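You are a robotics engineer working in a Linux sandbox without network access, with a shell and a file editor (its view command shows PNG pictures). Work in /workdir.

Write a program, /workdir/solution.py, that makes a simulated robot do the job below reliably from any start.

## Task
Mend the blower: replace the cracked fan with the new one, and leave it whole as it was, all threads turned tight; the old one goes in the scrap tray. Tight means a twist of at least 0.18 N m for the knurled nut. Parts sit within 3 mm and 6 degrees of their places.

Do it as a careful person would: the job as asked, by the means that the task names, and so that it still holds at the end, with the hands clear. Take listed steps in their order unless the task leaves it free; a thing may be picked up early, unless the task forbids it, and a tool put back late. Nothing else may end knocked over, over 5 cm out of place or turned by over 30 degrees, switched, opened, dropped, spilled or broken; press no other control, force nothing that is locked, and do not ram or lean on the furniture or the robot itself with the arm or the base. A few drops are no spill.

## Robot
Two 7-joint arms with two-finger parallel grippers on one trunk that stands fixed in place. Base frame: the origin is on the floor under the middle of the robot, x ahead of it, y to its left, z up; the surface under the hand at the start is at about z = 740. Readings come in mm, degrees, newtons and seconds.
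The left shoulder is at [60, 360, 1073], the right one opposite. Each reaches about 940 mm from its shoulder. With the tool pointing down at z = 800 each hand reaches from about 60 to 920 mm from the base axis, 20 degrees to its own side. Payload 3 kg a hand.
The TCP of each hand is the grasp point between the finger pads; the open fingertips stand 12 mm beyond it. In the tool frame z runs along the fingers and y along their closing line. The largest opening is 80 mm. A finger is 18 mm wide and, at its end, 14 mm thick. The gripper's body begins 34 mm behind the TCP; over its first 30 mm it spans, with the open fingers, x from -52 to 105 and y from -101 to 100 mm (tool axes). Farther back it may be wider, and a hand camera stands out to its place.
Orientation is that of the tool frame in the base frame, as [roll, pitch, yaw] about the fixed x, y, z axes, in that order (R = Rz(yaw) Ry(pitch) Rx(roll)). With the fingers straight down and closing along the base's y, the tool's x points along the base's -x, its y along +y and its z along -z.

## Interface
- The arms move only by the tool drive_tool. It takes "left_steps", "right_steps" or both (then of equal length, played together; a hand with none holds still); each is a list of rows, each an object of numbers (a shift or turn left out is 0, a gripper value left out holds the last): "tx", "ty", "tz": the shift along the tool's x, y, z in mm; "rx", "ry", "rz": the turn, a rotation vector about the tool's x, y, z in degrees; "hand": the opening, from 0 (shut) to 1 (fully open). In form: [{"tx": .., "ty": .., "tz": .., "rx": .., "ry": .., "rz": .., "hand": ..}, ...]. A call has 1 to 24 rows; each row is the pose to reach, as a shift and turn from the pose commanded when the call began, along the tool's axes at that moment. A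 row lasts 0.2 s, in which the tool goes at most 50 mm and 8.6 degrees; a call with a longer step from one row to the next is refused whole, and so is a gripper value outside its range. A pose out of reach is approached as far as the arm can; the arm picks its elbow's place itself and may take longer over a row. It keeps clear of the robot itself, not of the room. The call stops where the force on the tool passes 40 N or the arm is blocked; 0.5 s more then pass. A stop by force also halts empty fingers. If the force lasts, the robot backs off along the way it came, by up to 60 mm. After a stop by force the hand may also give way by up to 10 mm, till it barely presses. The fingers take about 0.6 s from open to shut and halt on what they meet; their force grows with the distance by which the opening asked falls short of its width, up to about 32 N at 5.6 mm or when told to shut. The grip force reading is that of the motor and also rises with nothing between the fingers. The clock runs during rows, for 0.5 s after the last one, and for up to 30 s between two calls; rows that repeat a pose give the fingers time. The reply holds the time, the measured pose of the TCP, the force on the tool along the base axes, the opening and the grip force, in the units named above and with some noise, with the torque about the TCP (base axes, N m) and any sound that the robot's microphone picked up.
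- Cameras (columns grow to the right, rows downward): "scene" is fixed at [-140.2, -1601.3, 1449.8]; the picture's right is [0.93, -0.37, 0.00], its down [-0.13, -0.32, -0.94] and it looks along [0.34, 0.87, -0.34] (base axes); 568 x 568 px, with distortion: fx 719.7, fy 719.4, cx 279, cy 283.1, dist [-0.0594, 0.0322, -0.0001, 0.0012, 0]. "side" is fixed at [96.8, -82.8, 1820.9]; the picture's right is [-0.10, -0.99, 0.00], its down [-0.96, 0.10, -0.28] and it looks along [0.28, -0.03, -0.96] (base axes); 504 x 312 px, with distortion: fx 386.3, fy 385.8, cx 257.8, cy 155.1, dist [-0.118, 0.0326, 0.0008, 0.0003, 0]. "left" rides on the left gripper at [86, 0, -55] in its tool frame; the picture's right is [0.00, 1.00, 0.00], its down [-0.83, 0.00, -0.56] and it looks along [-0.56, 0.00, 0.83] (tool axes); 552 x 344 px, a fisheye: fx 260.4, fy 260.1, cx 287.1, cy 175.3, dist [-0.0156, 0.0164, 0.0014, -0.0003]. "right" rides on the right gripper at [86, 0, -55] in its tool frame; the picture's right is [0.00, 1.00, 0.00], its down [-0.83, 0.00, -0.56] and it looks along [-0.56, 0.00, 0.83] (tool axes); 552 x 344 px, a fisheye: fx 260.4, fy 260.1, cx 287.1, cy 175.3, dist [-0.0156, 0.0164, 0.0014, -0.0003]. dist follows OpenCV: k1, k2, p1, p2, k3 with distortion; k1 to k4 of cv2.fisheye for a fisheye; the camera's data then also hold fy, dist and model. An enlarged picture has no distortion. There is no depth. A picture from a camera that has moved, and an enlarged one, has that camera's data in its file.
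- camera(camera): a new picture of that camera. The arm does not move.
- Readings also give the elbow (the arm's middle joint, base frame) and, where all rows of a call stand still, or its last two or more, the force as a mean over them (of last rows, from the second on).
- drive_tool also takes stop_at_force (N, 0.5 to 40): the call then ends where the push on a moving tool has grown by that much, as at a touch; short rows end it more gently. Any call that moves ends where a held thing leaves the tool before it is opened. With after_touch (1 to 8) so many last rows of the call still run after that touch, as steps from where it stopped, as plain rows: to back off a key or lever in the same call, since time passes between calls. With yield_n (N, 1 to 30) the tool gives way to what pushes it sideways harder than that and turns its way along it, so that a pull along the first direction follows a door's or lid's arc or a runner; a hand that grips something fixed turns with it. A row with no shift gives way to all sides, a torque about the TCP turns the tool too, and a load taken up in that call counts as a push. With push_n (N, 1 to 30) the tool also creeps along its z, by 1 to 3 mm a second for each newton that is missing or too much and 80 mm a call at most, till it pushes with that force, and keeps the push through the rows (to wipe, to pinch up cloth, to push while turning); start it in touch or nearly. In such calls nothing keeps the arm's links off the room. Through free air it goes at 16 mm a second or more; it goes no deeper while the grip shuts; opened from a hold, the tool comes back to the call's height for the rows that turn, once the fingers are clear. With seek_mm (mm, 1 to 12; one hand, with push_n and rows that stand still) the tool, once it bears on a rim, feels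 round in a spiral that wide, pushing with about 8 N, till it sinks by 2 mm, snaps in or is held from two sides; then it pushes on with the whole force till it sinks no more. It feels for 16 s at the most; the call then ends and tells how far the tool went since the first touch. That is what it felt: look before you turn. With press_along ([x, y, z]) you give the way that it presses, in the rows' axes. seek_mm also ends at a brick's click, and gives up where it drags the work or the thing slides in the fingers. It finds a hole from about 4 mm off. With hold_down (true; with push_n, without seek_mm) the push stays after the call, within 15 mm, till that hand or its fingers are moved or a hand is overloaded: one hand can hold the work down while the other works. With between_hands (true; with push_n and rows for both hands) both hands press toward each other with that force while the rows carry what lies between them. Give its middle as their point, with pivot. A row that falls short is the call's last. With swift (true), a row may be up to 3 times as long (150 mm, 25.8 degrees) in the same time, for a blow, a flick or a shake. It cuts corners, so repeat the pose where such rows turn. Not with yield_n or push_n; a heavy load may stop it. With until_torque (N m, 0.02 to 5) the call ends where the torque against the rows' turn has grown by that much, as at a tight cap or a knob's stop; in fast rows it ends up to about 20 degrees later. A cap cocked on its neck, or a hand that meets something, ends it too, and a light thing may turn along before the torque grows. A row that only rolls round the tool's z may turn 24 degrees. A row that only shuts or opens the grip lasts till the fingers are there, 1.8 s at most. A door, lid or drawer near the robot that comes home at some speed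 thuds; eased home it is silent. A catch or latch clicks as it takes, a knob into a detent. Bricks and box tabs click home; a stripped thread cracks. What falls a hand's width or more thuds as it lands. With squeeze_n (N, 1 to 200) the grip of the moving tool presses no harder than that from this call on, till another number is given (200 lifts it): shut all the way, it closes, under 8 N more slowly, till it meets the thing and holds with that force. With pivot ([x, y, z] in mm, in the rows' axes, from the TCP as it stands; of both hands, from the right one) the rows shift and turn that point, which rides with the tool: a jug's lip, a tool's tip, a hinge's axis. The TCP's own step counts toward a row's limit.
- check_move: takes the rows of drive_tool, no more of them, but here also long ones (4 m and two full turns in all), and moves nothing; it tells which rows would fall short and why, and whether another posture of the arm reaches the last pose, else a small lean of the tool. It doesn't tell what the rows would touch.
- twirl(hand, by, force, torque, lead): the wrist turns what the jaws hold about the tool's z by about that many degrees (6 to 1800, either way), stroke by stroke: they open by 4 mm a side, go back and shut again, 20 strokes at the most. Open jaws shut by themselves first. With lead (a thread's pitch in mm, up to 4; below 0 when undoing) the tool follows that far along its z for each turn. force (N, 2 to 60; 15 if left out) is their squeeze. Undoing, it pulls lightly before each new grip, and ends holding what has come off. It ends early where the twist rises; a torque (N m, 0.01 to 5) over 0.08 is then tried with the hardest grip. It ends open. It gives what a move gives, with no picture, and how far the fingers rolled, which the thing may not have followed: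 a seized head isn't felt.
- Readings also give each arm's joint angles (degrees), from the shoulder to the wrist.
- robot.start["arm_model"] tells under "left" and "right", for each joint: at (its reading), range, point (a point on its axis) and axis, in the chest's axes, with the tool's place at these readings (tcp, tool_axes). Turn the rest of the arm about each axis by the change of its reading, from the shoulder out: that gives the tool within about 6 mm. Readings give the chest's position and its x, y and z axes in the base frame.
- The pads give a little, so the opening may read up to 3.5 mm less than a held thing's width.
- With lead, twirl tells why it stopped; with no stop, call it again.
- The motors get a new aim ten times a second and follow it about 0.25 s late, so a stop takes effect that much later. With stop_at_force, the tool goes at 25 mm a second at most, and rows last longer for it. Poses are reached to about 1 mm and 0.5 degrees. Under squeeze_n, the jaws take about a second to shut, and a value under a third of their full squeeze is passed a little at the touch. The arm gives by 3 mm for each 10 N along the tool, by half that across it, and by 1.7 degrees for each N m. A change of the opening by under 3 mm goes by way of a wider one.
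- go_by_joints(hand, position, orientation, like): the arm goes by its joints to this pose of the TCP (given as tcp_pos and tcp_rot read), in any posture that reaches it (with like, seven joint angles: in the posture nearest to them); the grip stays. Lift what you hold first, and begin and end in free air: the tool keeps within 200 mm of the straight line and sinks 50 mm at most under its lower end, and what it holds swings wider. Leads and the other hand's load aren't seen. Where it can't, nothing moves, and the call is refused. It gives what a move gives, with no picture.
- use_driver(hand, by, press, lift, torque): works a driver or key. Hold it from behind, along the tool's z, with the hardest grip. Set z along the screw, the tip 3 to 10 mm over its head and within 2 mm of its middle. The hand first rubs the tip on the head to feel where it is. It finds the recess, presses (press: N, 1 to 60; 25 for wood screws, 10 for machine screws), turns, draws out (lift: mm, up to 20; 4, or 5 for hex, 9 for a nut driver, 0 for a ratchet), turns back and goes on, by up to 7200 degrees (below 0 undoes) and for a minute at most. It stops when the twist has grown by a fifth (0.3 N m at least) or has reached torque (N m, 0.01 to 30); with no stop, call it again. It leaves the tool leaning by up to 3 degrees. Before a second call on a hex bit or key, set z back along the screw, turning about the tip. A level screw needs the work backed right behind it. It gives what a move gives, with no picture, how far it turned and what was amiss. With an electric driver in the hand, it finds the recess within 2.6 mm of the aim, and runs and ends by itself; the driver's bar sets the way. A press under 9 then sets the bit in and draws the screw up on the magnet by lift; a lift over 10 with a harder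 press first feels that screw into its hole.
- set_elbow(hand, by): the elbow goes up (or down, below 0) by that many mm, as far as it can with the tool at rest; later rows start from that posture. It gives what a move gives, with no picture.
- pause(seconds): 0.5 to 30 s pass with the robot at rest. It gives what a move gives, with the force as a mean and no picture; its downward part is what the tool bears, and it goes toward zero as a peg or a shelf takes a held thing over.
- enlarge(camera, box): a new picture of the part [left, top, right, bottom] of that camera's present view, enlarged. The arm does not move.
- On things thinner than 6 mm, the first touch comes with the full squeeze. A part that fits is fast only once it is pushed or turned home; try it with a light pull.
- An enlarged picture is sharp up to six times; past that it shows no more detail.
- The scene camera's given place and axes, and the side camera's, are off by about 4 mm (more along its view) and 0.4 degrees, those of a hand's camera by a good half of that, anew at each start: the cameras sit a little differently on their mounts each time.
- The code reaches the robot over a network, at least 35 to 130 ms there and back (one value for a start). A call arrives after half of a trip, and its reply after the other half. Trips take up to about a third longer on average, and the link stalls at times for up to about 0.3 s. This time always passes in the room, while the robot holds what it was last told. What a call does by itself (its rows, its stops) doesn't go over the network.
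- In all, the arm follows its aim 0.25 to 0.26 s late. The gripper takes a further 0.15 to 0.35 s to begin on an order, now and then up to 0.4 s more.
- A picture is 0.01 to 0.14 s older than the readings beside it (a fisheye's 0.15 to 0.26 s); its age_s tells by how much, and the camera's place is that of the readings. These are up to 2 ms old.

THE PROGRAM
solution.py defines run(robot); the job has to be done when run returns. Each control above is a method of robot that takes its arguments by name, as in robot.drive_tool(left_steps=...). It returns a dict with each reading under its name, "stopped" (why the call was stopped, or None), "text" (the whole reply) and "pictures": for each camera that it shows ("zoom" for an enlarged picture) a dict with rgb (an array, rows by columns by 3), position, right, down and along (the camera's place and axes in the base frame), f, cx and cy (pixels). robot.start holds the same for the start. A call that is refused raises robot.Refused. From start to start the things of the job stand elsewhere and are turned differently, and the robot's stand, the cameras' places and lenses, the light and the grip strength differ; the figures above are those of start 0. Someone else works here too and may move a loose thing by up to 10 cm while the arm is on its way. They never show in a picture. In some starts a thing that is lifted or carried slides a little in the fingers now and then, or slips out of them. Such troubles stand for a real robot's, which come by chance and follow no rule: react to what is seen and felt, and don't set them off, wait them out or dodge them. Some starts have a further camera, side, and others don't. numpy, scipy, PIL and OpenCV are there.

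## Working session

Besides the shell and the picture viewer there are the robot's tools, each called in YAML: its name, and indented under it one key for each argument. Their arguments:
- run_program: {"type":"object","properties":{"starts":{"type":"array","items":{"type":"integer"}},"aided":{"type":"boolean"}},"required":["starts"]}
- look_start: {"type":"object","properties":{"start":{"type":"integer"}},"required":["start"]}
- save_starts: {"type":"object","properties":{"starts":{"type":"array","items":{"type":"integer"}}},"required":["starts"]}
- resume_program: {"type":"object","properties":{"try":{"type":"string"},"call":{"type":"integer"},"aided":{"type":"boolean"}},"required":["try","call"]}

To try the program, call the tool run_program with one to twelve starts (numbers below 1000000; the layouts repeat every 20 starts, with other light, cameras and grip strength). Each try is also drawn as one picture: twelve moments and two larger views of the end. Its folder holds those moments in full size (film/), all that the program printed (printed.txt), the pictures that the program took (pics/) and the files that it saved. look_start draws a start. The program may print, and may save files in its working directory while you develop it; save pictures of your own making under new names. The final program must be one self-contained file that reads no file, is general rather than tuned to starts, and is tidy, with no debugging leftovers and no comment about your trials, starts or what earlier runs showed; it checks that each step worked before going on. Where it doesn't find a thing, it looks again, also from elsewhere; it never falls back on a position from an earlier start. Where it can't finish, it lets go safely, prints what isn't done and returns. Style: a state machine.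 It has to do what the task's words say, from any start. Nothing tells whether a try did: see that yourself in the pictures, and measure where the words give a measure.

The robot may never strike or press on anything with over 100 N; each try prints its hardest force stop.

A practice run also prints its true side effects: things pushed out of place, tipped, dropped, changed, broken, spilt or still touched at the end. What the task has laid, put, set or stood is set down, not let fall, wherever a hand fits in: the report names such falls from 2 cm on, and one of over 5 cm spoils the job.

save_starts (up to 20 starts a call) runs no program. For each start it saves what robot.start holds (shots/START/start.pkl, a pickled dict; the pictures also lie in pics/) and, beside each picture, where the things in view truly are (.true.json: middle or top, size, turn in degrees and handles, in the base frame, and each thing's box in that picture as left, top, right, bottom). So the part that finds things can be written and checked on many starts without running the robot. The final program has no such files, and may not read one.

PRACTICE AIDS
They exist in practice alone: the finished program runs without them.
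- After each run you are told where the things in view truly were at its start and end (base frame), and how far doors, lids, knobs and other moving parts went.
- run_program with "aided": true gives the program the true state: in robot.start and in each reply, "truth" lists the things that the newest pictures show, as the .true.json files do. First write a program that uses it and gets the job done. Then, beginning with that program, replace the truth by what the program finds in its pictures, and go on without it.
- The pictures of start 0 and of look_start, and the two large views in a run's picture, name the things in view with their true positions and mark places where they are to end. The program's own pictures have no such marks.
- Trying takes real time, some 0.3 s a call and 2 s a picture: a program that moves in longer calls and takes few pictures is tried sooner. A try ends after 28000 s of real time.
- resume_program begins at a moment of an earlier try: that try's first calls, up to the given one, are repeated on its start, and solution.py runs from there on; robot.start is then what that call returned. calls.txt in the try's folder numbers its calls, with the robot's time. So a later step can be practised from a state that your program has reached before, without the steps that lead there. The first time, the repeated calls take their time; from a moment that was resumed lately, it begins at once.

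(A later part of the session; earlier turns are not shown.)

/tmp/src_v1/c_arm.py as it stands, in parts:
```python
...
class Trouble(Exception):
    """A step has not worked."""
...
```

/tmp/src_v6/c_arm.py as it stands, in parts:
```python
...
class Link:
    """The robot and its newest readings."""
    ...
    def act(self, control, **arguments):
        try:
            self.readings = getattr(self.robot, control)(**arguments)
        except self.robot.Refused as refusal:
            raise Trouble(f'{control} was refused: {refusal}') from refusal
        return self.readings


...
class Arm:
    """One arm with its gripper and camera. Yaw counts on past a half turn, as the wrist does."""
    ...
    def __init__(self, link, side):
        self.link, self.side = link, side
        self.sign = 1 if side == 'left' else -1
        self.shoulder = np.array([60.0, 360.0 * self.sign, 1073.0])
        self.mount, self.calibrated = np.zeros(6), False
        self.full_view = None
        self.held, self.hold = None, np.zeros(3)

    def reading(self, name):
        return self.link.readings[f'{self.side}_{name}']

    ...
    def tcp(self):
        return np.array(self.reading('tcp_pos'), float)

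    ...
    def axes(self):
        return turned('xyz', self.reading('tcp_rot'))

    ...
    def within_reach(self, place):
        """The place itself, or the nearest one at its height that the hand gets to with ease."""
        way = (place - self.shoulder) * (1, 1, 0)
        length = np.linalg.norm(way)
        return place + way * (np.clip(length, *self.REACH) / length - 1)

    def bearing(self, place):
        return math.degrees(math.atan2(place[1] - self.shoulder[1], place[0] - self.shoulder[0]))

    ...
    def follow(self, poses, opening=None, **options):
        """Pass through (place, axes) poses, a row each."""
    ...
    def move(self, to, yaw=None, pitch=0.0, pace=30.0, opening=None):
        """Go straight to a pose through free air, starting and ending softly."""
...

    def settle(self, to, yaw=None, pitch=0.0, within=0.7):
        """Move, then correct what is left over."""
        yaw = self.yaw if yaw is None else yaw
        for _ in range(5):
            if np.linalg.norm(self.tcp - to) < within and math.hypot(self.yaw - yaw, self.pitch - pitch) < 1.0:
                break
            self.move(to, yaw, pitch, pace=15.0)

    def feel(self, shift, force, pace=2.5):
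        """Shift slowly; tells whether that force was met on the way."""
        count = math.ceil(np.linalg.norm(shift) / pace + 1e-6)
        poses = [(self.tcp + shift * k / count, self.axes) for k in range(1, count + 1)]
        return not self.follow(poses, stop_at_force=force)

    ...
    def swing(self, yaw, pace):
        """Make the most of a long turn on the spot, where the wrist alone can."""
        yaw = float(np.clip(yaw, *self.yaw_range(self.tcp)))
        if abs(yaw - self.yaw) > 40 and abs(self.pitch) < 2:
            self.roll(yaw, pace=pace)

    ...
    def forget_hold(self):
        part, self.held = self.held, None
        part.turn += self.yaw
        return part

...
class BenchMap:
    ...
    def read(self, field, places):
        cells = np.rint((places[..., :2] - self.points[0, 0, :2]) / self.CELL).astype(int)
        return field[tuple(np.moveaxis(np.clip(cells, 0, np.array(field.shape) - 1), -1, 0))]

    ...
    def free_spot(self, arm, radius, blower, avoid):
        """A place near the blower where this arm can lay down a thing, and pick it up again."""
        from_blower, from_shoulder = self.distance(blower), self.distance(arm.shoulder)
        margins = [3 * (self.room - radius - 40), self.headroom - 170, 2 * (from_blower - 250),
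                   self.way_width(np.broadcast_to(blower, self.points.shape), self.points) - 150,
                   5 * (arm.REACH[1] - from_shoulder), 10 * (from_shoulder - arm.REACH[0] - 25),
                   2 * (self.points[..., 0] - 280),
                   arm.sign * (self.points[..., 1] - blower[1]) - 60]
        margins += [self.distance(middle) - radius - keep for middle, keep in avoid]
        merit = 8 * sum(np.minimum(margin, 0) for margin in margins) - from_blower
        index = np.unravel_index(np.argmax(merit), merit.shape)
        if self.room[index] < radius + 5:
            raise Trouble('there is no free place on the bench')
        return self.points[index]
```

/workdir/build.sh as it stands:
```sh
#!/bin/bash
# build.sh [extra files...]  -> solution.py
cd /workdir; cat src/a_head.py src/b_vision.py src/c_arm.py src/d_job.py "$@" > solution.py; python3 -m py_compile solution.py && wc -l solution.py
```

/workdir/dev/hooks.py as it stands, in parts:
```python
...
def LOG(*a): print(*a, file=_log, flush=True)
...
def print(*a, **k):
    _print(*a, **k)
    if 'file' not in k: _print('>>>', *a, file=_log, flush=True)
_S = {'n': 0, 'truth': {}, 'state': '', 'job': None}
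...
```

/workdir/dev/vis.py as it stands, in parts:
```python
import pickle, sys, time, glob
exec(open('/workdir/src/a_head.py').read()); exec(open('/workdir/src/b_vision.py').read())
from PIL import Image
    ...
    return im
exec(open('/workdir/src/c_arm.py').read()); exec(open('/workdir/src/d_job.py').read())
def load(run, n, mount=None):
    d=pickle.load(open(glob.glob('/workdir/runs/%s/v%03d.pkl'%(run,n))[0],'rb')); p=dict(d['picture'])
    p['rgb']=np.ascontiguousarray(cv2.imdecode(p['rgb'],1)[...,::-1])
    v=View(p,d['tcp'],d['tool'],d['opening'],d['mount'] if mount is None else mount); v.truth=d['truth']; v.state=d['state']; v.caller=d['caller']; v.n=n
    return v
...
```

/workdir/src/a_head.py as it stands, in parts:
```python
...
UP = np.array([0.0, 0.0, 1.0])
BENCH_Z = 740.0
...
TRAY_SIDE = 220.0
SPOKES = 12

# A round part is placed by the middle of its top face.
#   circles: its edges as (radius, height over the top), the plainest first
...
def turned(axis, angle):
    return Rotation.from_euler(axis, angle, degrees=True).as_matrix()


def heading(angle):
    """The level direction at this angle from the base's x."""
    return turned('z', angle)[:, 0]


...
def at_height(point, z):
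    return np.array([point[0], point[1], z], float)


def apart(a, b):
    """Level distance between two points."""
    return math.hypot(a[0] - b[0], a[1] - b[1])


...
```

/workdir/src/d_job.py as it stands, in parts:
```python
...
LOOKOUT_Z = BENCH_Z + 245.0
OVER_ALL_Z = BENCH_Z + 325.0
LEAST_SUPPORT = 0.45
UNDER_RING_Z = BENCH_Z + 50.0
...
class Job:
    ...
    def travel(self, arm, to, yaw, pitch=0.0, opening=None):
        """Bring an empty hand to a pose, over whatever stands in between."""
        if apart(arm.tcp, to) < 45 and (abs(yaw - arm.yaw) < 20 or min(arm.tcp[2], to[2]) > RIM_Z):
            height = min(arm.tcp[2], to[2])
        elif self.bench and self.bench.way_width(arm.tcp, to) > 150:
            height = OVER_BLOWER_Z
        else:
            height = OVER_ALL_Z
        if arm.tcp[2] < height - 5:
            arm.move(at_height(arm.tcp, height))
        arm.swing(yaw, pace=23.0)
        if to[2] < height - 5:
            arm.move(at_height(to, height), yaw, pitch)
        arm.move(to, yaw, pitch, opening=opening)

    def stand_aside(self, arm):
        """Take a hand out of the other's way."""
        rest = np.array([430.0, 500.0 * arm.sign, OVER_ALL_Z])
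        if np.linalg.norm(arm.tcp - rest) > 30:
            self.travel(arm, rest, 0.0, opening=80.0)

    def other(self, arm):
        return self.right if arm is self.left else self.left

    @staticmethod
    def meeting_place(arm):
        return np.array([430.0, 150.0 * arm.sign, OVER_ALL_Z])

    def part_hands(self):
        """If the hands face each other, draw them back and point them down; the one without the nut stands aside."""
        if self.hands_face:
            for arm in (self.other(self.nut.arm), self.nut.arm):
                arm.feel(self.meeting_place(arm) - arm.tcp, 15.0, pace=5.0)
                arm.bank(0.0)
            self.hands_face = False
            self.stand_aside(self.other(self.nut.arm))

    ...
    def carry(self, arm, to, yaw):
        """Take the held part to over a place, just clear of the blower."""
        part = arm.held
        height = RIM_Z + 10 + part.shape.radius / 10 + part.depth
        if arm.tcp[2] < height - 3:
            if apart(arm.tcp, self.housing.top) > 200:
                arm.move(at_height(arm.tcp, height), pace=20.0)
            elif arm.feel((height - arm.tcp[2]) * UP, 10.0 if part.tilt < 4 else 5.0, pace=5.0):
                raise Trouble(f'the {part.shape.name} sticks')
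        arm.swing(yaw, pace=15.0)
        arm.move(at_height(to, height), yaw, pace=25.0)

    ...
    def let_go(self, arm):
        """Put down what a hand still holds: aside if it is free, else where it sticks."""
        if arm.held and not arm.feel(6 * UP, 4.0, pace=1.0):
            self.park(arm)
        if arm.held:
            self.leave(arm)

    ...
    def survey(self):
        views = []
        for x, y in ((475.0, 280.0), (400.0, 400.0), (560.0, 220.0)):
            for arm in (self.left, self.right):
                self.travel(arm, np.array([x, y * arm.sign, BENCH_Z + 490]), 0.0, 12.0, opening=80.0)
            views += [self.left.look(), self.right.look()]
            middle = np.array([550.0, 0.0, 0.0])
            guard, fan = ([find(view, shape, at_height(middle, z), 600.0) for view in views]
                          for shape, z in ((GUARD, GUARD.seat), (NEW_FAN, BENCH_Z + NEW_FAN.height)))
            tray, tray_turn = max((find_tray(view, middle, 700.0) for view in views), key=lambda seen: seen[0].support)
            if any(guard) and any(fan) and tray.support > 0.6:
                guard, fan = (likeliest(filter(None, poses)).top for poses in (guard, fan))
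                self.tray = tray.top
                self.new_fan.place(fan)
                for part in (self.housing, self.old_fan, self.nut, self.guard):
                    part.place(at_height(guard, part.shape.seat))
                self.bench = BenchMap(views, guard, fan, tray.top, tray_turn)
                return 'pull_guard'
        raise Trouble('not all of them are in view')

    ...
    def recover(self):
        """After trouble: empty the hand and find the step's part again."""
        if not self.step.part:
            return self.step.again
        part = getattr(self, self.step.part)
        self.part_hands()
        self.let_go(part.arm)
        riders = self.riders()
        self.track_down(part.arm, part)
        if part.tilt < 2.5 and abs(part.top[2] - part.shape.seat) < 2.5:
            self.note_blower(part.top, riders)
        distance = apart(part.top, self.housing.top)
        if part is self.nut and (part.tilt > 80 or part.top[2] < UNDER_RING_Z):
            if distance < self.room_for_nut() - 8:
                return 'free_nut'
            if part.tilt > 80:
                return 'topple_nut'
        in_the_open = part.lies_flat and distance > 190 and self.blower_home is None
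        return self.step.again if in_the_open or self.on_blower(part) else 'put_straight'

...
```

```bash
cd /workdir; cat > /tmp/spots2.py <<'E'
import sys,pickle,glob,re,numpy as np,cv2
src=''.join(open('/workdir/src/'+f).read() for f in ('a_head.py','b_vision.py','c_arm.py','d_job.py'))
old="10 * (from_shoulder - arm.REACH[0] - 25),"
assert old in src
out={}
for name,new in (('old',old),('new',old+' 0.7 * (from_shoulder - arm.REACH[0] - 80),')):
    g={}; exec(src.replace(old,new),g)
    for st,d,guard,fan,tray in pickle.load(open('/tmp/maps.pkl','rb')):
        b=g['BenchMap'].__new__(g['BenchMap']); b.__dict__.update(d)
        L,R=g['Arm'](None,'left'),g['Arm'](None,'right')
        gs=b.free_spot(L,97.,guard,[(fan,142.)]); ns=b.free_spot(R,30.,guard,[(fan,142.),(gs,157.)])
        ap=g['apart']
        out.setdefault(st,['%d fan r%.0f'%(st,ap(fan,L.shoulder))]).append('G(%.0f,%.0f) r%.0f d%.0f room%.0f N(%.0f,%.0f) r%.0f d%.0f room%.0f hd%.0f'%(*gs[:2],ap(gs,L.shoulder),ap(gs,guard),b.read(b.room,gs),*ns[:2],ap(ns,R.shoulder),ap(ns,guard),b.read(b.room,ns),b.read(b.headroom,ns)))
for v in out.values(): print(' | '.join(v))
E
python3 /tmp/spots2.py
```

```text
301 fan r448 | G(735,345) r675 d409 room158 N(340,-170) r338 d251 room75 hd344 | G(735,345) r675 d409 room158 N(540,-170) r516 d247 room71 hd146
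302 fan r468 | G(355,515) r333 d509 room130 N(430,-485) r391 d497 room70 hd351 | G(355,515) r333 d509 room130 N(430,-485) r391 d497 room70 hd351
303 fan r640 | G(505,170) r484 d250 room140 N(435,-200) r408 d253 room70 hd385 | G(505,170) r484 d250 room140 N(435,-200) r408 d253 room70 hd385
304 fan r378 | G(675,375) r615 d309 room155 N(340,-70) r403 d253 room70 hd357 | G(675,375) r615 d309 room155 N(340,-70) r403 d253 room70 hd357
305 fan r583 | G(360,150) r366 d254 room138 N(340,-540) r333 d461 room72 hd385 | G(375,160) r373 d259 room137 N(390,-570) r391 d483 room71 hd360
306 fan r423 | G(690,225) r644 d438 room155 N(545,-590) r537 d466 room71 hd232 | G(690,225) r644 d438 room155 N(545,-590) r537 d466 room71 hd232
307 fan r516 | G(635,265) r583 d467 room157 N(485,-650) r515 d465 room70 hd295 | G(635,265) r583 d467 room157 N(485,-650) r515 d465 room70 hd295
308 fan r634 | G(515,280) r462 d252 room150 N(435,-215) r402 d269 room70 hd380 | G(515,280) r462 d252 room150 N(435,-215) r402 d269 room70 hd380
309 fan r404 | G(605,510) r565 d591 room140 N(515,-505) r478 d472 room72 hd266 | G(605,510) r565 d591 room140 N(515,-505) r478 d472 room72 hd266
310 fan r509 | G(390,340) r331 d475 room155 N(290,-660) r378 d540 room70 hd375 | G(740,230) r692 d490 room159 N(300,-665) r388 d543 room72 hd370
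311 fan r371 | G(610,385) r551 d460 room157 N(430,-525) r405 d483 room70 hd325 | G(610,385) r551 d460 room157 N(430,-525) r405 d483 room70 hd325
312 fan r555 | G(370,200) r349 d250 room145 N(445,-525) r419 d487 room70 hd282 | G(380,205) r356 d252 room150 N(445,-525) r419 d487 room70 hd282
313 fan r453 | G(620,470) r571 d492 room130 N(380,-205) r356 d250 room70 hd335 | G(620,470) r571 d492 room130 N(390,-215) r360 d252 room70 hd326
314 fan r535 | G(450,565) r441 d491 room135 N(400,-155) r397 d250 room85 hd394 | G(450,565) r441 d491 room135 N(400,-155) r397 d250 room85 hd394
315 fan r634 | G(410,145) r411 d281 room140 N(345,-640) r400 d520 room72 hd388 | G(410,145) r411 d281 room140 N(345,-640) r400 d520 room72 hd388
316 fan r576 | G(405,385) r346 d339 room140 N(385,-440) r335 d491 room72 hd372 | G(435,450) r386 d402 room163 N(595,-435) r540 d508 room72 hd197
317 fan r640 | G(375,210) r349 d250 room145 N(460,-465) r414 d439 room70 hd186 | G(440,225) r403 d252 room151 N(460,-465) r414 d439 room70 hd186
318 fan r482 | G(385,430) r332 d498 room170 N(530,-525) r498 d473 room70 hd245 | G(440,460) r393 d517 room180 N(530,-525) r498 d473 room70 hd245
319 fan r461 | G(755,335) r695 d437 room156 N(320,-155) r331 d238 room74 hd321 | G(755,335) r695 d437 room156 N(425,-485) r386 d549 room73 hd289
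320 fan r374 | G(555,420) r499 d460 room159 N(575,-515) r538 d522 room74 hd200 | G(555,420) r499 d460 room159 N(575,-515) r538 d522 room74 hd200
```

```bash
cd /workdir; sed -i 's/0.7 \* (from/0.4 * (from/' /tmp/spots2.py; python3 /tmp/spots2.py | awk -F'|' '{a=$2;b=$3; gsub(/ /,"",a); gsub(/ /,"",b); if(a!=b) print}'; grep -n "at_height(arm.tcp\|at_height(giver.tcp\|at_height(to, height)" src/d_job.py
```

```text
305 fan r583 | G(360,150) r366 d254 room138 N(340,-540) r333 d461 room72 hd385 | G(375,160) r373 d259 room137 N(390,-570) r391 d483 room71 hd360
310 fan r509 | G(390,340) r331 d475 room155 N(290,-660) r378 d540 room70 hd375 | G(740,230) r692 d490 room159 N(300,-665) r388 d543 room72 hd370
312 fan r555 | G(370,200) r349 d250 room145 N(445,-525) r419 d487 room70 hd282 | G(375,205) r351 d254 room150 N(445,-525) r419 d487 room70 hd282
313 fan r453 | G(620,470) r571 d492 room130 N(380,-205) r356 d250 room70 hd335 | G(620,470) r571 d492 room130 N(385,-210) r358 d251 room75 hd331
316 fan r576 | G(405,385) r346 d339 room140 N(385,-440) r335 d491 room72 hd372 | G(435,450) r386 d402 room163 N(595,-435) r540 d508 room72 hd197
317 fan r640 | G(375,210) r349 d250 room145 N(460,-465) r414 d439 room70 hd186 | G(440,225) r403 d252 room151 N(460,-465) r414 d439 room70 hd186
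318 fan r482 | G(385,430) r332 d498 room170 N(530,-525) r498 d473 room70 hd245 | G(440,460) r393 d517 room180 N(530,-525) r498 d473 room70 hd245
319 fan r461 | G(755,335) r695 d437 room156 N(320,-155) r331 d238 room74 hd321 | G(755,335) r695 d437 room156 N(425,-485) r386 d549 room73 hd289
98:            arm.move(at_height(arm.tcp, height))
101:            arm.move(at_height(to, height), yaw, pitch)
238:        arm.move(at_height(arm.tcp, max(arm.tcp[2], LOOKOUT_Z)))
289:                arm.move(at_height(arm.tcp, height), pace=20.0)
293:        arm.move(at_height(to, height), yaw, pace=25.0)
609:        giver.move(at_height(giver.tcp, OVER_ALL_Z))
```

```bash
cd /workdir; python3 - <<'E'
def rep(a,b):
    global s
    assert s.count(a)==1,(s.count(a),a)
    s=s.replace(a,b)
p='src/d_job.py'; s=open(p).read()
rep("""        if apart(arm.tcp, to) < 45 and""","""        if apart(arm.tcp, to) < 60 and""")
rep("""        if arm.tcp[2] < height - 5:
            arm.move(at_height(arm.tcp, height))
        arm.swing(yaw, pace=23.0)""","""        arm.rise(height)
        arm.swing(yaw, pace=23.0)""")
rep("""        arm.move(at_height(arm.tcp, max(arm.tcp[2], LOOKOUT_Z)))
""","""        arm.rise(LOOKOUT_Z)
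""")
rep("""        if arm.tcp[2] < height - 3:
            if apart(arm.tcp, self.housing.top) > 200:
                arm.move(at_height(arm.tcp, height), pace=20.0)
            elif arm.feel((height - arm.tcp[2]) * UP, 10.0 if part.tilt < 4 else 5.0, pace=5.0):
                raise Trouble(f'the {part.shape.name} sticks')
""","""        if apart(arm.tcp, self.housing.top) > 200:
            arm.rise(height, pace=20.0)
        elif arm.tcp[2] < height - 3 and arm.feel((height - arm.tcp[2]) * UP, 10.0 if part.tilt < 4 else 5.0, pace=5.0):
            raise Trouble(f'the {part.shape.name} sticks')
""")
rep("""        giver.move(at_height(giver.tcp, OVER_ALL_Z))
""","""        giver.rise(OVER_ALL_Z)
""")
rep("""        self.let_go(part.arm)
        riders""","""        self.let_go(part.arm)
        part.arm.unwind()
        riders""")
open(p,'w').write(s)
p='src/c_arm.py'; s=open(p).read()
rep('''    def settle(self, to,''','''    def rise(self, z, pace=30.0):
        """Go up to a height. Near its shoulder the arm cannot fold far enough for that, and first slants outward."""
        if self.tcp[2] < z - 3:
            if apart(self.tcp, self.shoulder) < self.REACH[0] - 8:
                self.move(self.within_reach(at_height(self.tcp, min(z, self.tcp[2] + 45))), pace=pace)
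            self.move(at_height(self.tcp, z), pace=pace)

    def unwind(self):
        """Bring a wrist that has flipped over back to its usual posture."""
        if abs(self.reading('joint angles')[4]) > 100:
            self.feel(120 * UP, 10.0, pace=5.0)
            place = self.within_reach(at_height(self.tcp, BENCH_Z + 325))
            self.link.act('go_by_joints', hand=self.side, position=place.tolist(), orientation=[180.0, 0.0, 180.0],
                          like=[self.bearing(place), -15.0, 0.0, 130.0, 0.0, 60.0, 0.0])

    def settle(self, to,''')
rep("""10 * (from_shoulder - arm.REACH[0] - 25),
                   2 * (self.points[..., 0] - 280),
""","""10 * (from_shoulder - arm.REACH[0] - 25),
                   0.4 * (from_shoulder - arm.REACH[0] - 80), 2 * (self.points[..., 0] - 280),
""")
open(p,'w').write(s)
E
grep -n "" runs/041_start185/calls.txt | awk -F'[ :]+' '1' | sed -n '/ 35[0-9]\.\| 36[0-3]\./p' | cut -c1-150; cat dev/inject.py | head -40
```

```text
193:193 351.3 s drive_tool
194:194 352.1 s drive_tool
195:195 352.8 s drive_tool
196:196 354.5 s drive_tool
197:197 357.5 s drive_tool
198:198 358.8 s drive_tool
199:199 359.7 s set_elbow
200:200 361.2 s drive_tool
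201:201 362.0 s drive_tool
202:202 363.7 s drive_tool

# ===== practice drops: open the fingers at a distance from the blower's axis =====
_BLOWERS = [(445,58),(433,16),(635,-44),(520,113),(443,-81),(441,-133),(519,-190),(544,31),(411,-46),(412,-124),(441,-37),(448,-40),(547,-16),(494,74),(458,-130),(440,54),(462,-23),(510,-59),(413,65),(418,-18)]
def _layout(robot):
    c = [t for t in robot.start['truth'] if t['name'] in ('fan housing', 'fan guard')][0]['centre']
    return int(np.argmin([apart(c, b) for b in _BLOWERS]))
_carry = Job.carry
def _c(s, arm, to, yaw):
    d = _S['drops'].pop(_S['state'], None)
    if d is None: return _carry(s, arm, to, yaw)
    far = to if apart(to, s.housing.top) > 50 else arm.tcp
    way = (far - s.housing.top) * (1, 1, 0)
    spot = s.housing.top + way / np.linalg.norm(way) * min(d, np.linalg.norm(way))
    _carry(s, arm, spot, float(np.clip(yaw, *arm.yaw_range(spot))))
    LOG('INJECT', _S['state'], d)
    s.link.act('drive_tool', **{arm.side + '_steps': [{'hand': (arm.opening + 8) / 80}]})
    arm.drive([{'hand': 0.0}])
    LOG('INJECT failed')
Job.carry = _c
_run = run
def run(robot):
    _S['drops'] = dict(_PLANS[_layout(robot) % len(_PLANS)])
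    LOG('PLAN', _S['drops'])
    _run(robot)
```

```bash
cd /workdir; cat > dev/t_rise.py <<'E'

def run(robot):
    link = Link(robot); arm = Arm(link, 'right')
    def show(t): print(t, arm.tcp, arm.reading('tcp_rot'), arm.reading('joint angles'), arm.opening, 'yaw %.0f' % arm.yaw, link.readings['stopped'])
    show('start')
    if abs(arm.reading('joint angles')[4]) > 100:
        arm.unwind(); show('unwound'); print(link.readings['text'][-400:])
        arm.move(np.array([430., -500, 1065]), 0.0); show('rest')
        arm.move(np.array([443., -81, 912]), 0.0); show('blower')
    else:
        arm.rise(877.5, 20.0); show('risen')
        arm.swing(230.0, 15.0); show('swung')
        arm.move(np.array([443., -81, 877.5]), 225.0, pace=25.0); show('blower')
E
./build.sh dev/t_rise.py
```

```text
1445 solution.py
```

resume_program:
  try: "041_start185"
  call: 196

```text
start 185: the program ran to its end; ended at 367 s after 5 calls; force stops 0; side effects: fu nut is still touched; picture: runs/042_start185/film.png
truly, at the start (base frame, mm): fan housing middle [443.0, -81.0, 796.0], turned -141.0 degrees; fan middle [606.0, 186.0, 758.0], turned -96.0 degrees; knurled nut middle [443.0, -81.0, 839.0], turned -141.0 degrees; fan guard middle [443.0, -81.0, 858.0], turned -141.0 degrees; cracked fan middle [439.0, -79.0, 814.0], turned -141.0 degrees; scrap top [478.0, -397.0, 744.0], turned -123.0 degrees; scrap tray middle [478.0, -397.0, 755.0], turned -123.0 degrees; leaflet middle [769.0, -158.0, 873.0], turned -91.0 degrees
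truly, at the end (base frame, mm): fan housing middle [443.0, -81.0, 796.0], turned -141.0 degrees; fan middle [439.0, -78.0, 814.0], turned -151.0 degrees; knurled nut middle [443.0, -82.0, 870.0], turned -15.0 degrees; fan guard middle [365.0, 161.0, 754.0], turned -141.0 degrees; cracked fan middle [472.0, -399.0, 762.0], turned -146.0 degrees; scrap top [478.0, -397.0, 744.0], turned -123.0 degrees; leaflet middle [769.0, -158.0, 873.0], turned -91.0 degrees; scrap tray middle [478.0, -397.0, 755.0], turned -123.0 degrees
start [ 287.6 -497.   755. ] [-179.7, 0.0, 179.8] [-45.4, 18.4, 26.2, 170.9, 47.4, -11.3, -67.0] 29.4 yaw -0 None
risen [ 320.8 -518.7  877.2] [179.9, 0.2, 179.7] [-5.0, -20.0, -34.0, 172.3, -24.7, 26.5, -14.7] 29.4 yaw -0 None
swung [ 321.7 -517.7  876.7] [-179.8, -0.4, -21.8] [19.0, -30.5, -64.6, 169.7, -51.2, 35.6, -155.2] 29.3 yaw 158 None
blower [443.4 -81.4 878.6] [180.0, -0.1, 45.1] [62.2, 8.0, -25.4, 142.6, 6.8, 30.3, -193.9] 29.3 yaw 225 None
```

resume_program:
  try: "041_start185"
  call: 201

```text
start 185: the program crashed; ended at 364 s after 3 calls; force stops 0; side effects: fu nut is still touched; picture: runs/043_start185/film.png
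truly, at the start (base frame, mm): fan housing middle [443.0, -81.0, 796.0], turned -141.0 degrees; fan middle [606.0, 186.0, 758.0], turned -96.0 degrees; knurled nut middle [443.0, -81.0, 839.0], turned -141.0 degrees; fan guard middle [443.0, -81.0, 858.0], turned -141.0 degrees; cracked fan middle [439.0, -79.0, 814.0], turned -141.0 degrees; scrap top [478.0, -397.0, 744.0], turned -123.0 degrees; scrap tray middle [478.0, -397.0, 755.0], turned -123.0 degrees; leaflet middle [769.0, -158.0, 873.0], turned -91.0 degrees
truly, at the end (base frame, mm): fan housing middle [443.0, -81.0, 796.0], turned -141.0 degrees; fan middle [439.0, -78.0, 814.0], turned -151.0 degrees; knurled nut middle [294.0, -480.0, 871.0], turned 176.0 degrees; fan guard middle [365.0, 161.0, 754.0], turned -141.0 degrees; cracked fan middle [472.0, -399.0, 762.0], turned -146.0 degrees; scrap top [478.0, -397.0, 744.0], turned -123.0 degrees; scrap tray middle [478.0, -397.0, 755.0], turned -123.0 degrees
start [ 293.8 -481.4  872.5] [-179.3, 0.0, -129.1] [-105.0, 20.4, 89.8, 153.8, 138.7, -32.3, -209.7] 29.3 yaw 51 None
Traceback (most recent call last):
  File "solution.py", line 439, in act
    self.readings = getattr(self.robot, control)(**arguments)
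                    ~~~~~~~~~~~~~~~~~~~~~~~~~~~~^^^^^^^^^^^^^
Refused: it found no way there; nothing moved

The above exception was the direct cause of the following exception:

Traceback (most recent call last):
  File "solution.py", line 1439, in run
    arm.unwind(); show('unwound'); print(link.readings['text'][-400:])
    ~~~~~~~~~~^^
  File "solution.py", line 566, in unwind
    self.link.act('go_by_joints', hand=self.side, position=place.tolist(), orientation=[180.0, 0.0, 180.0],
    ~~~~~~~~~~~~~^^^^^^^^^^^^^^^^^^^^^^^^^^^^^^^^^^^^^^^^^^^^^^^^^^^^^^^^^^^^^^^^^^^^^^^^^^^^^^^^^^^^^^^^^^
  File "solution.py", line 441, in act
    raise Trouble(f'{control} was refused: {refusal}') from refusal
<run_path>.Trouble: go_by_joints was refused: it found no way there; nothing moved
```

```bash
cd /workdir; cat > dev/t_rise.py <<'E'

def run(robot):
    link = Link(robot); arm = Arm(link, 'right')
    def show(t): print(t, arm.tcp, arm.reading('tcp_rot'), arm.reading('joint angles'), arm.opening, 'yaw %.0f' % arm.yaw, link.readings['stopped'])
    show('start')
    def attempt():
        for p in ([430., -500, 1065], [520., -450, 1065], [500., -500, 950], [600., -400, 1065], [400., -520, 900]):
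            for like in ([0., -15, 0, 130, 0, 60, 0], None):
                try:
                    link.act('go_by_joints', hand='right', position=p, orientation=[180., 0, 180], **({'like': like} if like else {}))
                    show('went %s %s' % (p, like)); return True
                except Trouble as t: print(p, like, t)
    if not attempt():
        arm.feel(np.array([120., -40, 0]), 10.0, pace=5.0); show('out')
        attempt()
    arm.move(np.array([430., -500, 1065]), 0.0); show('rest')
    arm.move(np.array([443., -81, 912]), 0.0); show('blower')
E
./build.sh dev/t_rise.py
```

```text
1449 solution.py
```

resume_program:
  try: "041_start185"
  call: 201

```text
start 185: the program crashed; ended at 367 s after 24 calls; force stops 0; side effects: fu nut is still touched; picture: runs/044_start185/film.png
truly, at the start (base frame, mm): fan housing middle [443.0, -81.0, 796.0], turned -141.0 degrees; fan middle [606.0, 186.0, 758.0], turned -96.0 degrees; knurled nut middle [443.0, -81.0, 839.0], turned -141.0 degrees; fan guard middle [443.0, -81.0, 858.0], turned -141.0 degrees; cracked fan middle [439.0, -79.0, 814.0], turned -141.0 degrees; scrap top [478.0, -397.0, 744.0], turned -123.0 degrees; scrap tray middle [478.0, -397.0, 755.0], turned -123.0 degrees; leaflet middle [769.0, -158.0, 873.0], turned -91.0 degrees
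truly, at the end (base frame, mm): fan housing middle [443.0, -81.0, 796.0], turned -141.0 degrees; fan middle [439.0, -78.0, 814.0], turned -151.0 degrees; knurled nut middle [316.0, -487.0, 861.0], turned 177.0 degrees; fan guard middle [365.0, 161.0, 754.0], turned -141.0 degrees; cracked fan middle [472.0, -399.0, 762.0], turned -146.0 degrees; scrap top [478.0, -397.0, 744.0], turned -123.0 degrees; scrap tray middle [478.0, -397.0, 755.0], turned -123.0 degrees
 no way there; nothing moved
[520.0, -450, 1065] [0.0, -15, 0, 130, 0, 60, 0] go_by_joints was refused: it found no way there; nothing moved
[520.0, -450, 1065] None go_by_joints was refused: it found no way there; nothing moved
[500.0, -500, 950] [0.0, -15, 0, 130, 0, 60, 0] go_by_joints was refused: it found no way there; nothing moved
[500.0, -500, 950] None go_by_joints was refused: it found no way there; nothing moved
[600.0, -400, 1065] [0.0, -15, 0, 130, 0, 60, 0] go_by_joints was refused: it found no way there; nothing moved
[600.0, -400, 1065] None go_by_joints was refused: it found no way there; nothing moved
[400.0, -520, 900] [0.0, -15, 0, 130, 0, 60, 0] go_by_joints was refused: it found no way there; nothing moved
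[400.0, -520, 900] None go_by_joints was refused: it found no way there; nothing moved
out [ 315.7 -487.2  869.2] [-178.4, 0.0, -129.1] [-96.6, 21.2, 82.4, 150.5, 136.7, -32.7, -207.8] 29.3 yaw 51 None
[430.0, -500, 1065] [0.0, -15, 0, 130, 0, 60, 0] go_by_joints was refused: it found no way there; nothing moved
[430.0, -500, 1065] None go_by_joints was refused: it found no way there; nothing moved
[520.0, -450, 1065] [0.0, -15, 0, 130, 0, 60, 0] go_by_joints was refused: it found no way there; nothing moved
[520.0, -450, 1065] None go_by_joints was refused: it found no way there; nothing moved
[500.0, -500, 950] [0.0, -15, 0, 130, 0, 60, 0] go_by_joints was refused: it found no way there; nothing moved
[500.0, -500, 950] None go_by_joints was refused: it found no way there; nothing moved
[600.0, -400, 1065] [0.0, -15, 0, 130, 0, 60, 0] go_by_joints was refused: it found no way there; nothing moved
[600.0, -400, 1065] None go_by_joints was refused: it found no way there; nothing moved
[400.0, -520, 900] [0.0, -15, 0, 130, 0, 60, 0] go_by_joints was refused: it found no way there; nothing moved
[400.0, -520, 900] None go_by_joints was refused: it found no way there; nothing moved
Traceback (most recent call last):
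  File "solution.py", line 1448, in run
    arm.move(np.array([430., -500, 1065]), 0.0); show('rest')
    ~~~~~~~~^^^^^^^^^^^^^^^^^^^^^^^^^^^^^^^^^^^
  File "solution.py", line 552, in move
    raise Trouble(f'the {self.side} hand fell short of its aim')
<run_path>.Trouble: the right hand fell short of its aim
```

```bash
cd /workdir; cat > dev/t_rise.py <<'E'

def run(robot):
    link = Link(robot); arm = Arm(link, 'right')
    def show(t): print(t, arm.tcp, arm.reading('tcp_rot'), arm.reading('joint angles'), arm.reading('elbow'), link.readings['stopped'])
    def attempt():
        for p in ([430., -500, 1065], [520., -450, 950]):
            for like in ([0., -15, 0, 130, 0, 60, 0], None):
                try:
                    link.act('go_by_joints', hand='right', position=p, orientation=[180., 0, 180], **({'like': like} if like else {}))
                    show('went %s %s' % (p, like)); return True
                except Trouble as t: pass
        print('refused')
    arm.follow([(arm.tcp, turned('z', -a) @ arm.axes) for a in range(5, 51, 5)]); show('rolled')
    if not attempt():
        arm.follow([(arm.tcp + k * np.array([4., -4, 0]), arm.axes) for k in range(1, 13)]); show('out')
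        if not attempt():
            hinge = np.cross(heading(arm.bearing(arm.tcp)), UP)
            arm.follow([(arm.tcp + k * 6 * UP, Rotation.from_rotvec(hinge * 3 * k, degrees=True).as_matrix() @ arm.axes) for k in range(1, 16)]); show('tilted')
            attempt()
E
./build.sh dev/t_rise.py
```

```text
1451 solution.py
```

resume_program:
  try: "041_start185"
  call: 201

```text
start 185: the program ran to its end; ended at 376 s after 12 calls; force stops 0; side effects: fu nut is still touched; picture: runs/045_start185/film.png
truly, at the start (base frame, mm): fan housing middle [443.0, -81.0, 796.0], turned -141.0 degrees; fan middle [606.0, 186.0, 758.0], turned -96.0 degrees; knurled nut middle [443.0, -81.0, 839.0], turned -141.0 degrees; fan guard middle [443.0, -81.0, 858.0], turned -141.0 degrees; cracked fan middle [439.0, -79.0, 814.0], turned -141.0 degrees; scrap top [478.0, -397.0, 744.0], turned -123.0 degrees; scrap tray middle [478.0, -397.0, 755.0], turned -123.0 degrees; leaflet middle [769.0, -158.0, 873.0], turned -91.0 degrees
truly, at the end (base frame, mm): fan housing middle [443.0, -81.0, 796.0], turned -141.0 degrees; fan middle [439.0, -78.0, 814.0], turned -151.0 degrees; knurled nut middle [431.0, -500.0, 1057.0], turned 126.0 degrees; fan guard middle [365.0, 161.0, 754.0], turned -141.0 degrees; cracked fan middle [472.0, -399.0, 762.0], turned -146.0 degrees; scrap top [478.0, -397.0, 744.0], turned -123.0 degrees; scrap tray middle [478.0, -397.0, 755.0], turned -123.0 degrees
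rolled [ 294.2 -482.5  872.4] [-179.1, 0.0, -179.0] [-99.8, 13.2, 81.8, 151.5, 150.9, -29.5, -173.5] [126.0, -456.1, 1377.1] None
refused
out [ 342.5 -530.2  872.5] [-179.2, 0.0, -178.9] [-70.6, 15.9, 46.5, 138.0, 157.0, -32.6, -186.7] [164.9, -475.3, 1361.7] None
refused
tilted [ 341.8 -529.9  934. ] [-162.1, 25.5, -175.3] [-147.7, 27.6, 138.4, 173.4, 83.5, -28.9, -101.9] [13.6, -454.2, 1383.5] None
went [430.0, -500, 1065] [0.0, -15, 0, 130, 0, 60, 0] [ 430.5 -500.  1065.3] [-179.9, 0.0, -179.9] [-8.9, -26.7, -11.0, 146.2, -5.8, 60.2, -16.0] [-11.9, -365.3, 1392.8] None
```

```bash
cd /workdir; python3 - <<'E'
def rep(a,b):
    global s
    assert s.count(a)==1,(s.count(a),a)
    s=s.replace(a,b)
p='src/c_arm.py'; s=open(p).read()
a=s.index("    def unwind(self):"); b=s.index("    def settle(self")
s=s[:a]+'''    def unwind(self):
        """Bring a wrist that has flipped over back to its usual posture: lean out and up, then go by the joints."""
        if abs(self.reading('joint angles')[4]) > 100:
            hinge = np.cross(heading(self.bearing(self.tcp)), UP)
            turns = Rotation.from_rotvec(np.outer(range(3, 46, 3), hinge), degrees=True).as_matrix()
            self.follow([(self.tcp + 10 * k * UP, turn @ self.axes) for k, turn in enumerate(turns, 1)])
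            self.link.act('go_by_joints', hand=self.side, position=self.rest.tolist(), orientation=[180.0, 0.0, 180.0],
                          like=[0.0, -15.0, 0.0, 130.0, 0.0, 60.0, 0.0])

'''+s[b:]
rep("""        self.mount, self.calibrated""","""        self.rest = np.array([430.0, 500.0 * self.sign, OVER_ALL_Z])
        self.meeting_place = np.array([430.0, 150.0 * self.sign, OVER_ALL_Z])
        self.mount, self.calibrated""")
open(p,'w').write(s)
p='src/d_job.py'; s=open(p).read()
rep("""        rest = np.array([430.0, 500.0 * arm.sign, OVER_ALL_Z])
        if np.linalg.norm(arm.tcp - rest) > 30:
            self.travel(arm, rest, 0.0, opening=80.0)
""","""        if np.linalg.norm(arm.tcp - arm.rest) > 30:
            self.travel(arm, arm.rest, 0.0, opening=80.0)
""")
rep("""    @staticmethod
    def meeting_place(arm):
        return np.array([430.0, 150.0 * arm.sign, OVER_ALL_Z])

""","")
for n in ('arm','giver','taker'): rep("self.meeting_place(%s)"%n,"%s.meeting_place"%n)
rep("OVER_ALL_Z = BENCH_Z + 325.0\n","")
open(p,'w').write(s)
p='src/a_head.py'; s=open(p).read()
rep("SPOKES = 12\n","SPOKES = 12\nOVER_ALL_Z = BENCH_Z + 325.0\n")
open(p,'w').write(s)
E
cat > dev/t_rise.py <<'E'

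def run(robot):
    link = Link(robot); arm = Arm(link, 'right')
    def show(t): print(t, arm.tcp, arm.reading('tcp_rot'), arm.reading('joint angles'), arm.reading('elbow'), link.readings['stopped'])
    show('start')
    for _ in range(3):
        try: arm.unwind()
        except Trouble as t: print(t)
        show('after')
    arm.move(np.array([443., -81, 912]), 0.0); show('blower')
E
./build.sh dev/t_rise.py; sed -n 202,210p runs/041_start185/calls.txt
```

```text
1440 solution.py
202 363.7 s drive_tool
203 365.3 s drive_tool
204 366.8 s drive_tool
205 368.7 s drive_tool
206 371.4 s drive_tool
207 372.5 s drive_tool
208 373.7 s drive_tool
209 375.2 s drive_tool
210 376.0 s drive_tool
```

resume_program:
  try: "041_start185"
  call: 208

```text
start 185: the program ran to its end; ended at 385 s after 3 calls; force stops 0; side effects: none; picture: runs/046_start185/film.png
truly, at the start (base frame, mm): fan housing middle [443.0, -81.0, 796.0], turned -141.0 degrees; fan middle [606.0, 186.0, 758.0], turned -96.0 degrees; knurled nut middle [443.0, -81.0, 839.0], turned -141.0 degrees; fan guard middle [443.0, -81.0, 858.0], turned -141.0 degrees; cracked fan middle [439.0, -79.0, 814.0], turned -141.0 degrees; scrap top [478.0, -397.0, 744.0], turned -123.0 degrees; scrap tray middle [478.0, -397.0, 755.0], turned -123.0 degrees; leaflet middle [769.0, -158.0, 873.0], turned -91.0 degrees
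truly, at the end (base frame, mm): fan housing middle [443.0, -81.0, 796.0], turned -141.0 degrees; fan middle [439.0, -78.0, 814.0], turned -151.0 degrees; knurled nut middle [341.0, -536.0, 747.0], turned 125.0 degrees; fan guard middle [365.0, 161.0, 754.0], turned -141.0 degrees; cracked fan middle [472.0, -399.0, 762.0], turned -146.0 degrees; scrap top [478.0, -397.0, 744.0], turned -123.0 degrees; leaflet middle [769.0, -158.0, 873.0], turned -91.0 degrees; scrap tray middle [478.0, -397.0, 755.0], turned -123.0 degrees
start [ 340.7 -535.7  785.7] [-179.8, -0.3, 179.6] [-56.9, 27.8, 34.2, 138.6, 138.0, -23.6, -166.0] [212.1, -509.3, 1318.7] None
after [ 430.  -500.1 1065. ] [179.9, 0.2, -180.0] [-9.1, -26.9, -11.0, 146.4, -5.5, 60.1, -16.3] [-11.1, -366.3, 1391.7] None
after [ 430.  -500.1 1065. ] [179.9, 0.2, -180.0] [-9.1, -26.9, -11.0, 146.4, -5.5, 60.1, -16.3] [-11.1, -366.3, 1391.7] None
after [ 430.  -500.1 1065. ] [179.9, 0.2, -180.0] [-9.1, -26.9, -11.0, 146.4, -5.5, 60.1, -16.3] [-11.1, -366.3, 1391.7] None
blower [443.1 -81.6 909.8] [-179.8, -0.2, -179.9] [12.7, 3.2, 23.2, 142.1, -2.3, 35.3, 37.6] [145.6, -307.2, 1385.5] None
```

```bash
cd /workdir; python3 - <<'E'
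def rep(a,b):
    global s
    assert s.count(a)==1,(s.count(a),a)
    s=s.replace(a,b)
p='src/d_job.py'; s=open(p).read()
rep("""        distance = apart(part.top, self.housing.top)
        if part is self.nut and (""","""        if part is self.nut and apart(part.top, part.arm.shoulder) > Arm.REACH[1]:
            self.stand_aside(part.arm)
            part.arm = self.left if part.top[1] > 0 else self.right
        distance = apart(part.top, self.housing.top)
        if part is self.nut and (""")
open(p,'w').write(s)
E
cat > dev/nutloop.py <<'E'

# ===== practice: drop the nut while it is carried off the blower, and once more on its way back =====
import random as _rnd
def _drop(s, k):
    arm = s.nut.arm
    r = _rnd.Random(int(s.link.robot.start['right_contact_force'][0] * 1000 + s.housing.top[0] * 100 + s.link.readings['clock'] * 10))
    s.carry(arm, s.housing.top, 0.0)
    way, d, pace = heading(r.uniform(30, 150) * arm.sign), r.uniform(*_RANGE), r.choice((12, 18, 25))
    n = int((d + 90) / pace) + 1; start = arm.tcp
    rows = [dict(zip(('tx', 'ty', 'tz'), map(float, arm.axes.T @ way * pace * (i + 1)))) for i in range(n)][:24]
    rows[max(0, int(d / pace) - 1)]['hand'] = 36 / 80
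    LOG('INJECT', k, 'd %.0f pace %d' % (d, pace), way)
    s.link.act('drive_tool', **{arm.side + '_steps': rows})
    s.link.act('drive_tool', **{arm.side + '_steps': [{'hand': 0.0}]})
    part = arm.forget_hold(); part.place(start + way * (d + 10))
    raise Trouble('practice drop')
def _patch(name, times):
    f = getattr(Job, name)
    def g(s):
        k = _S[name] = _S.get(name, 0) + 1
        return _drop(s, name) if k in times else f(s)
    setattr(Job, name, g)
_RANGE = (40, 160)
_patch('park_nut', (1,)); _patch('bring_nut', (1, 3))
E
./build.sh dev/hooks.py dev/nutloop.py; awk 'length>120' src/*.py
```

```text
1535 solution.py
```

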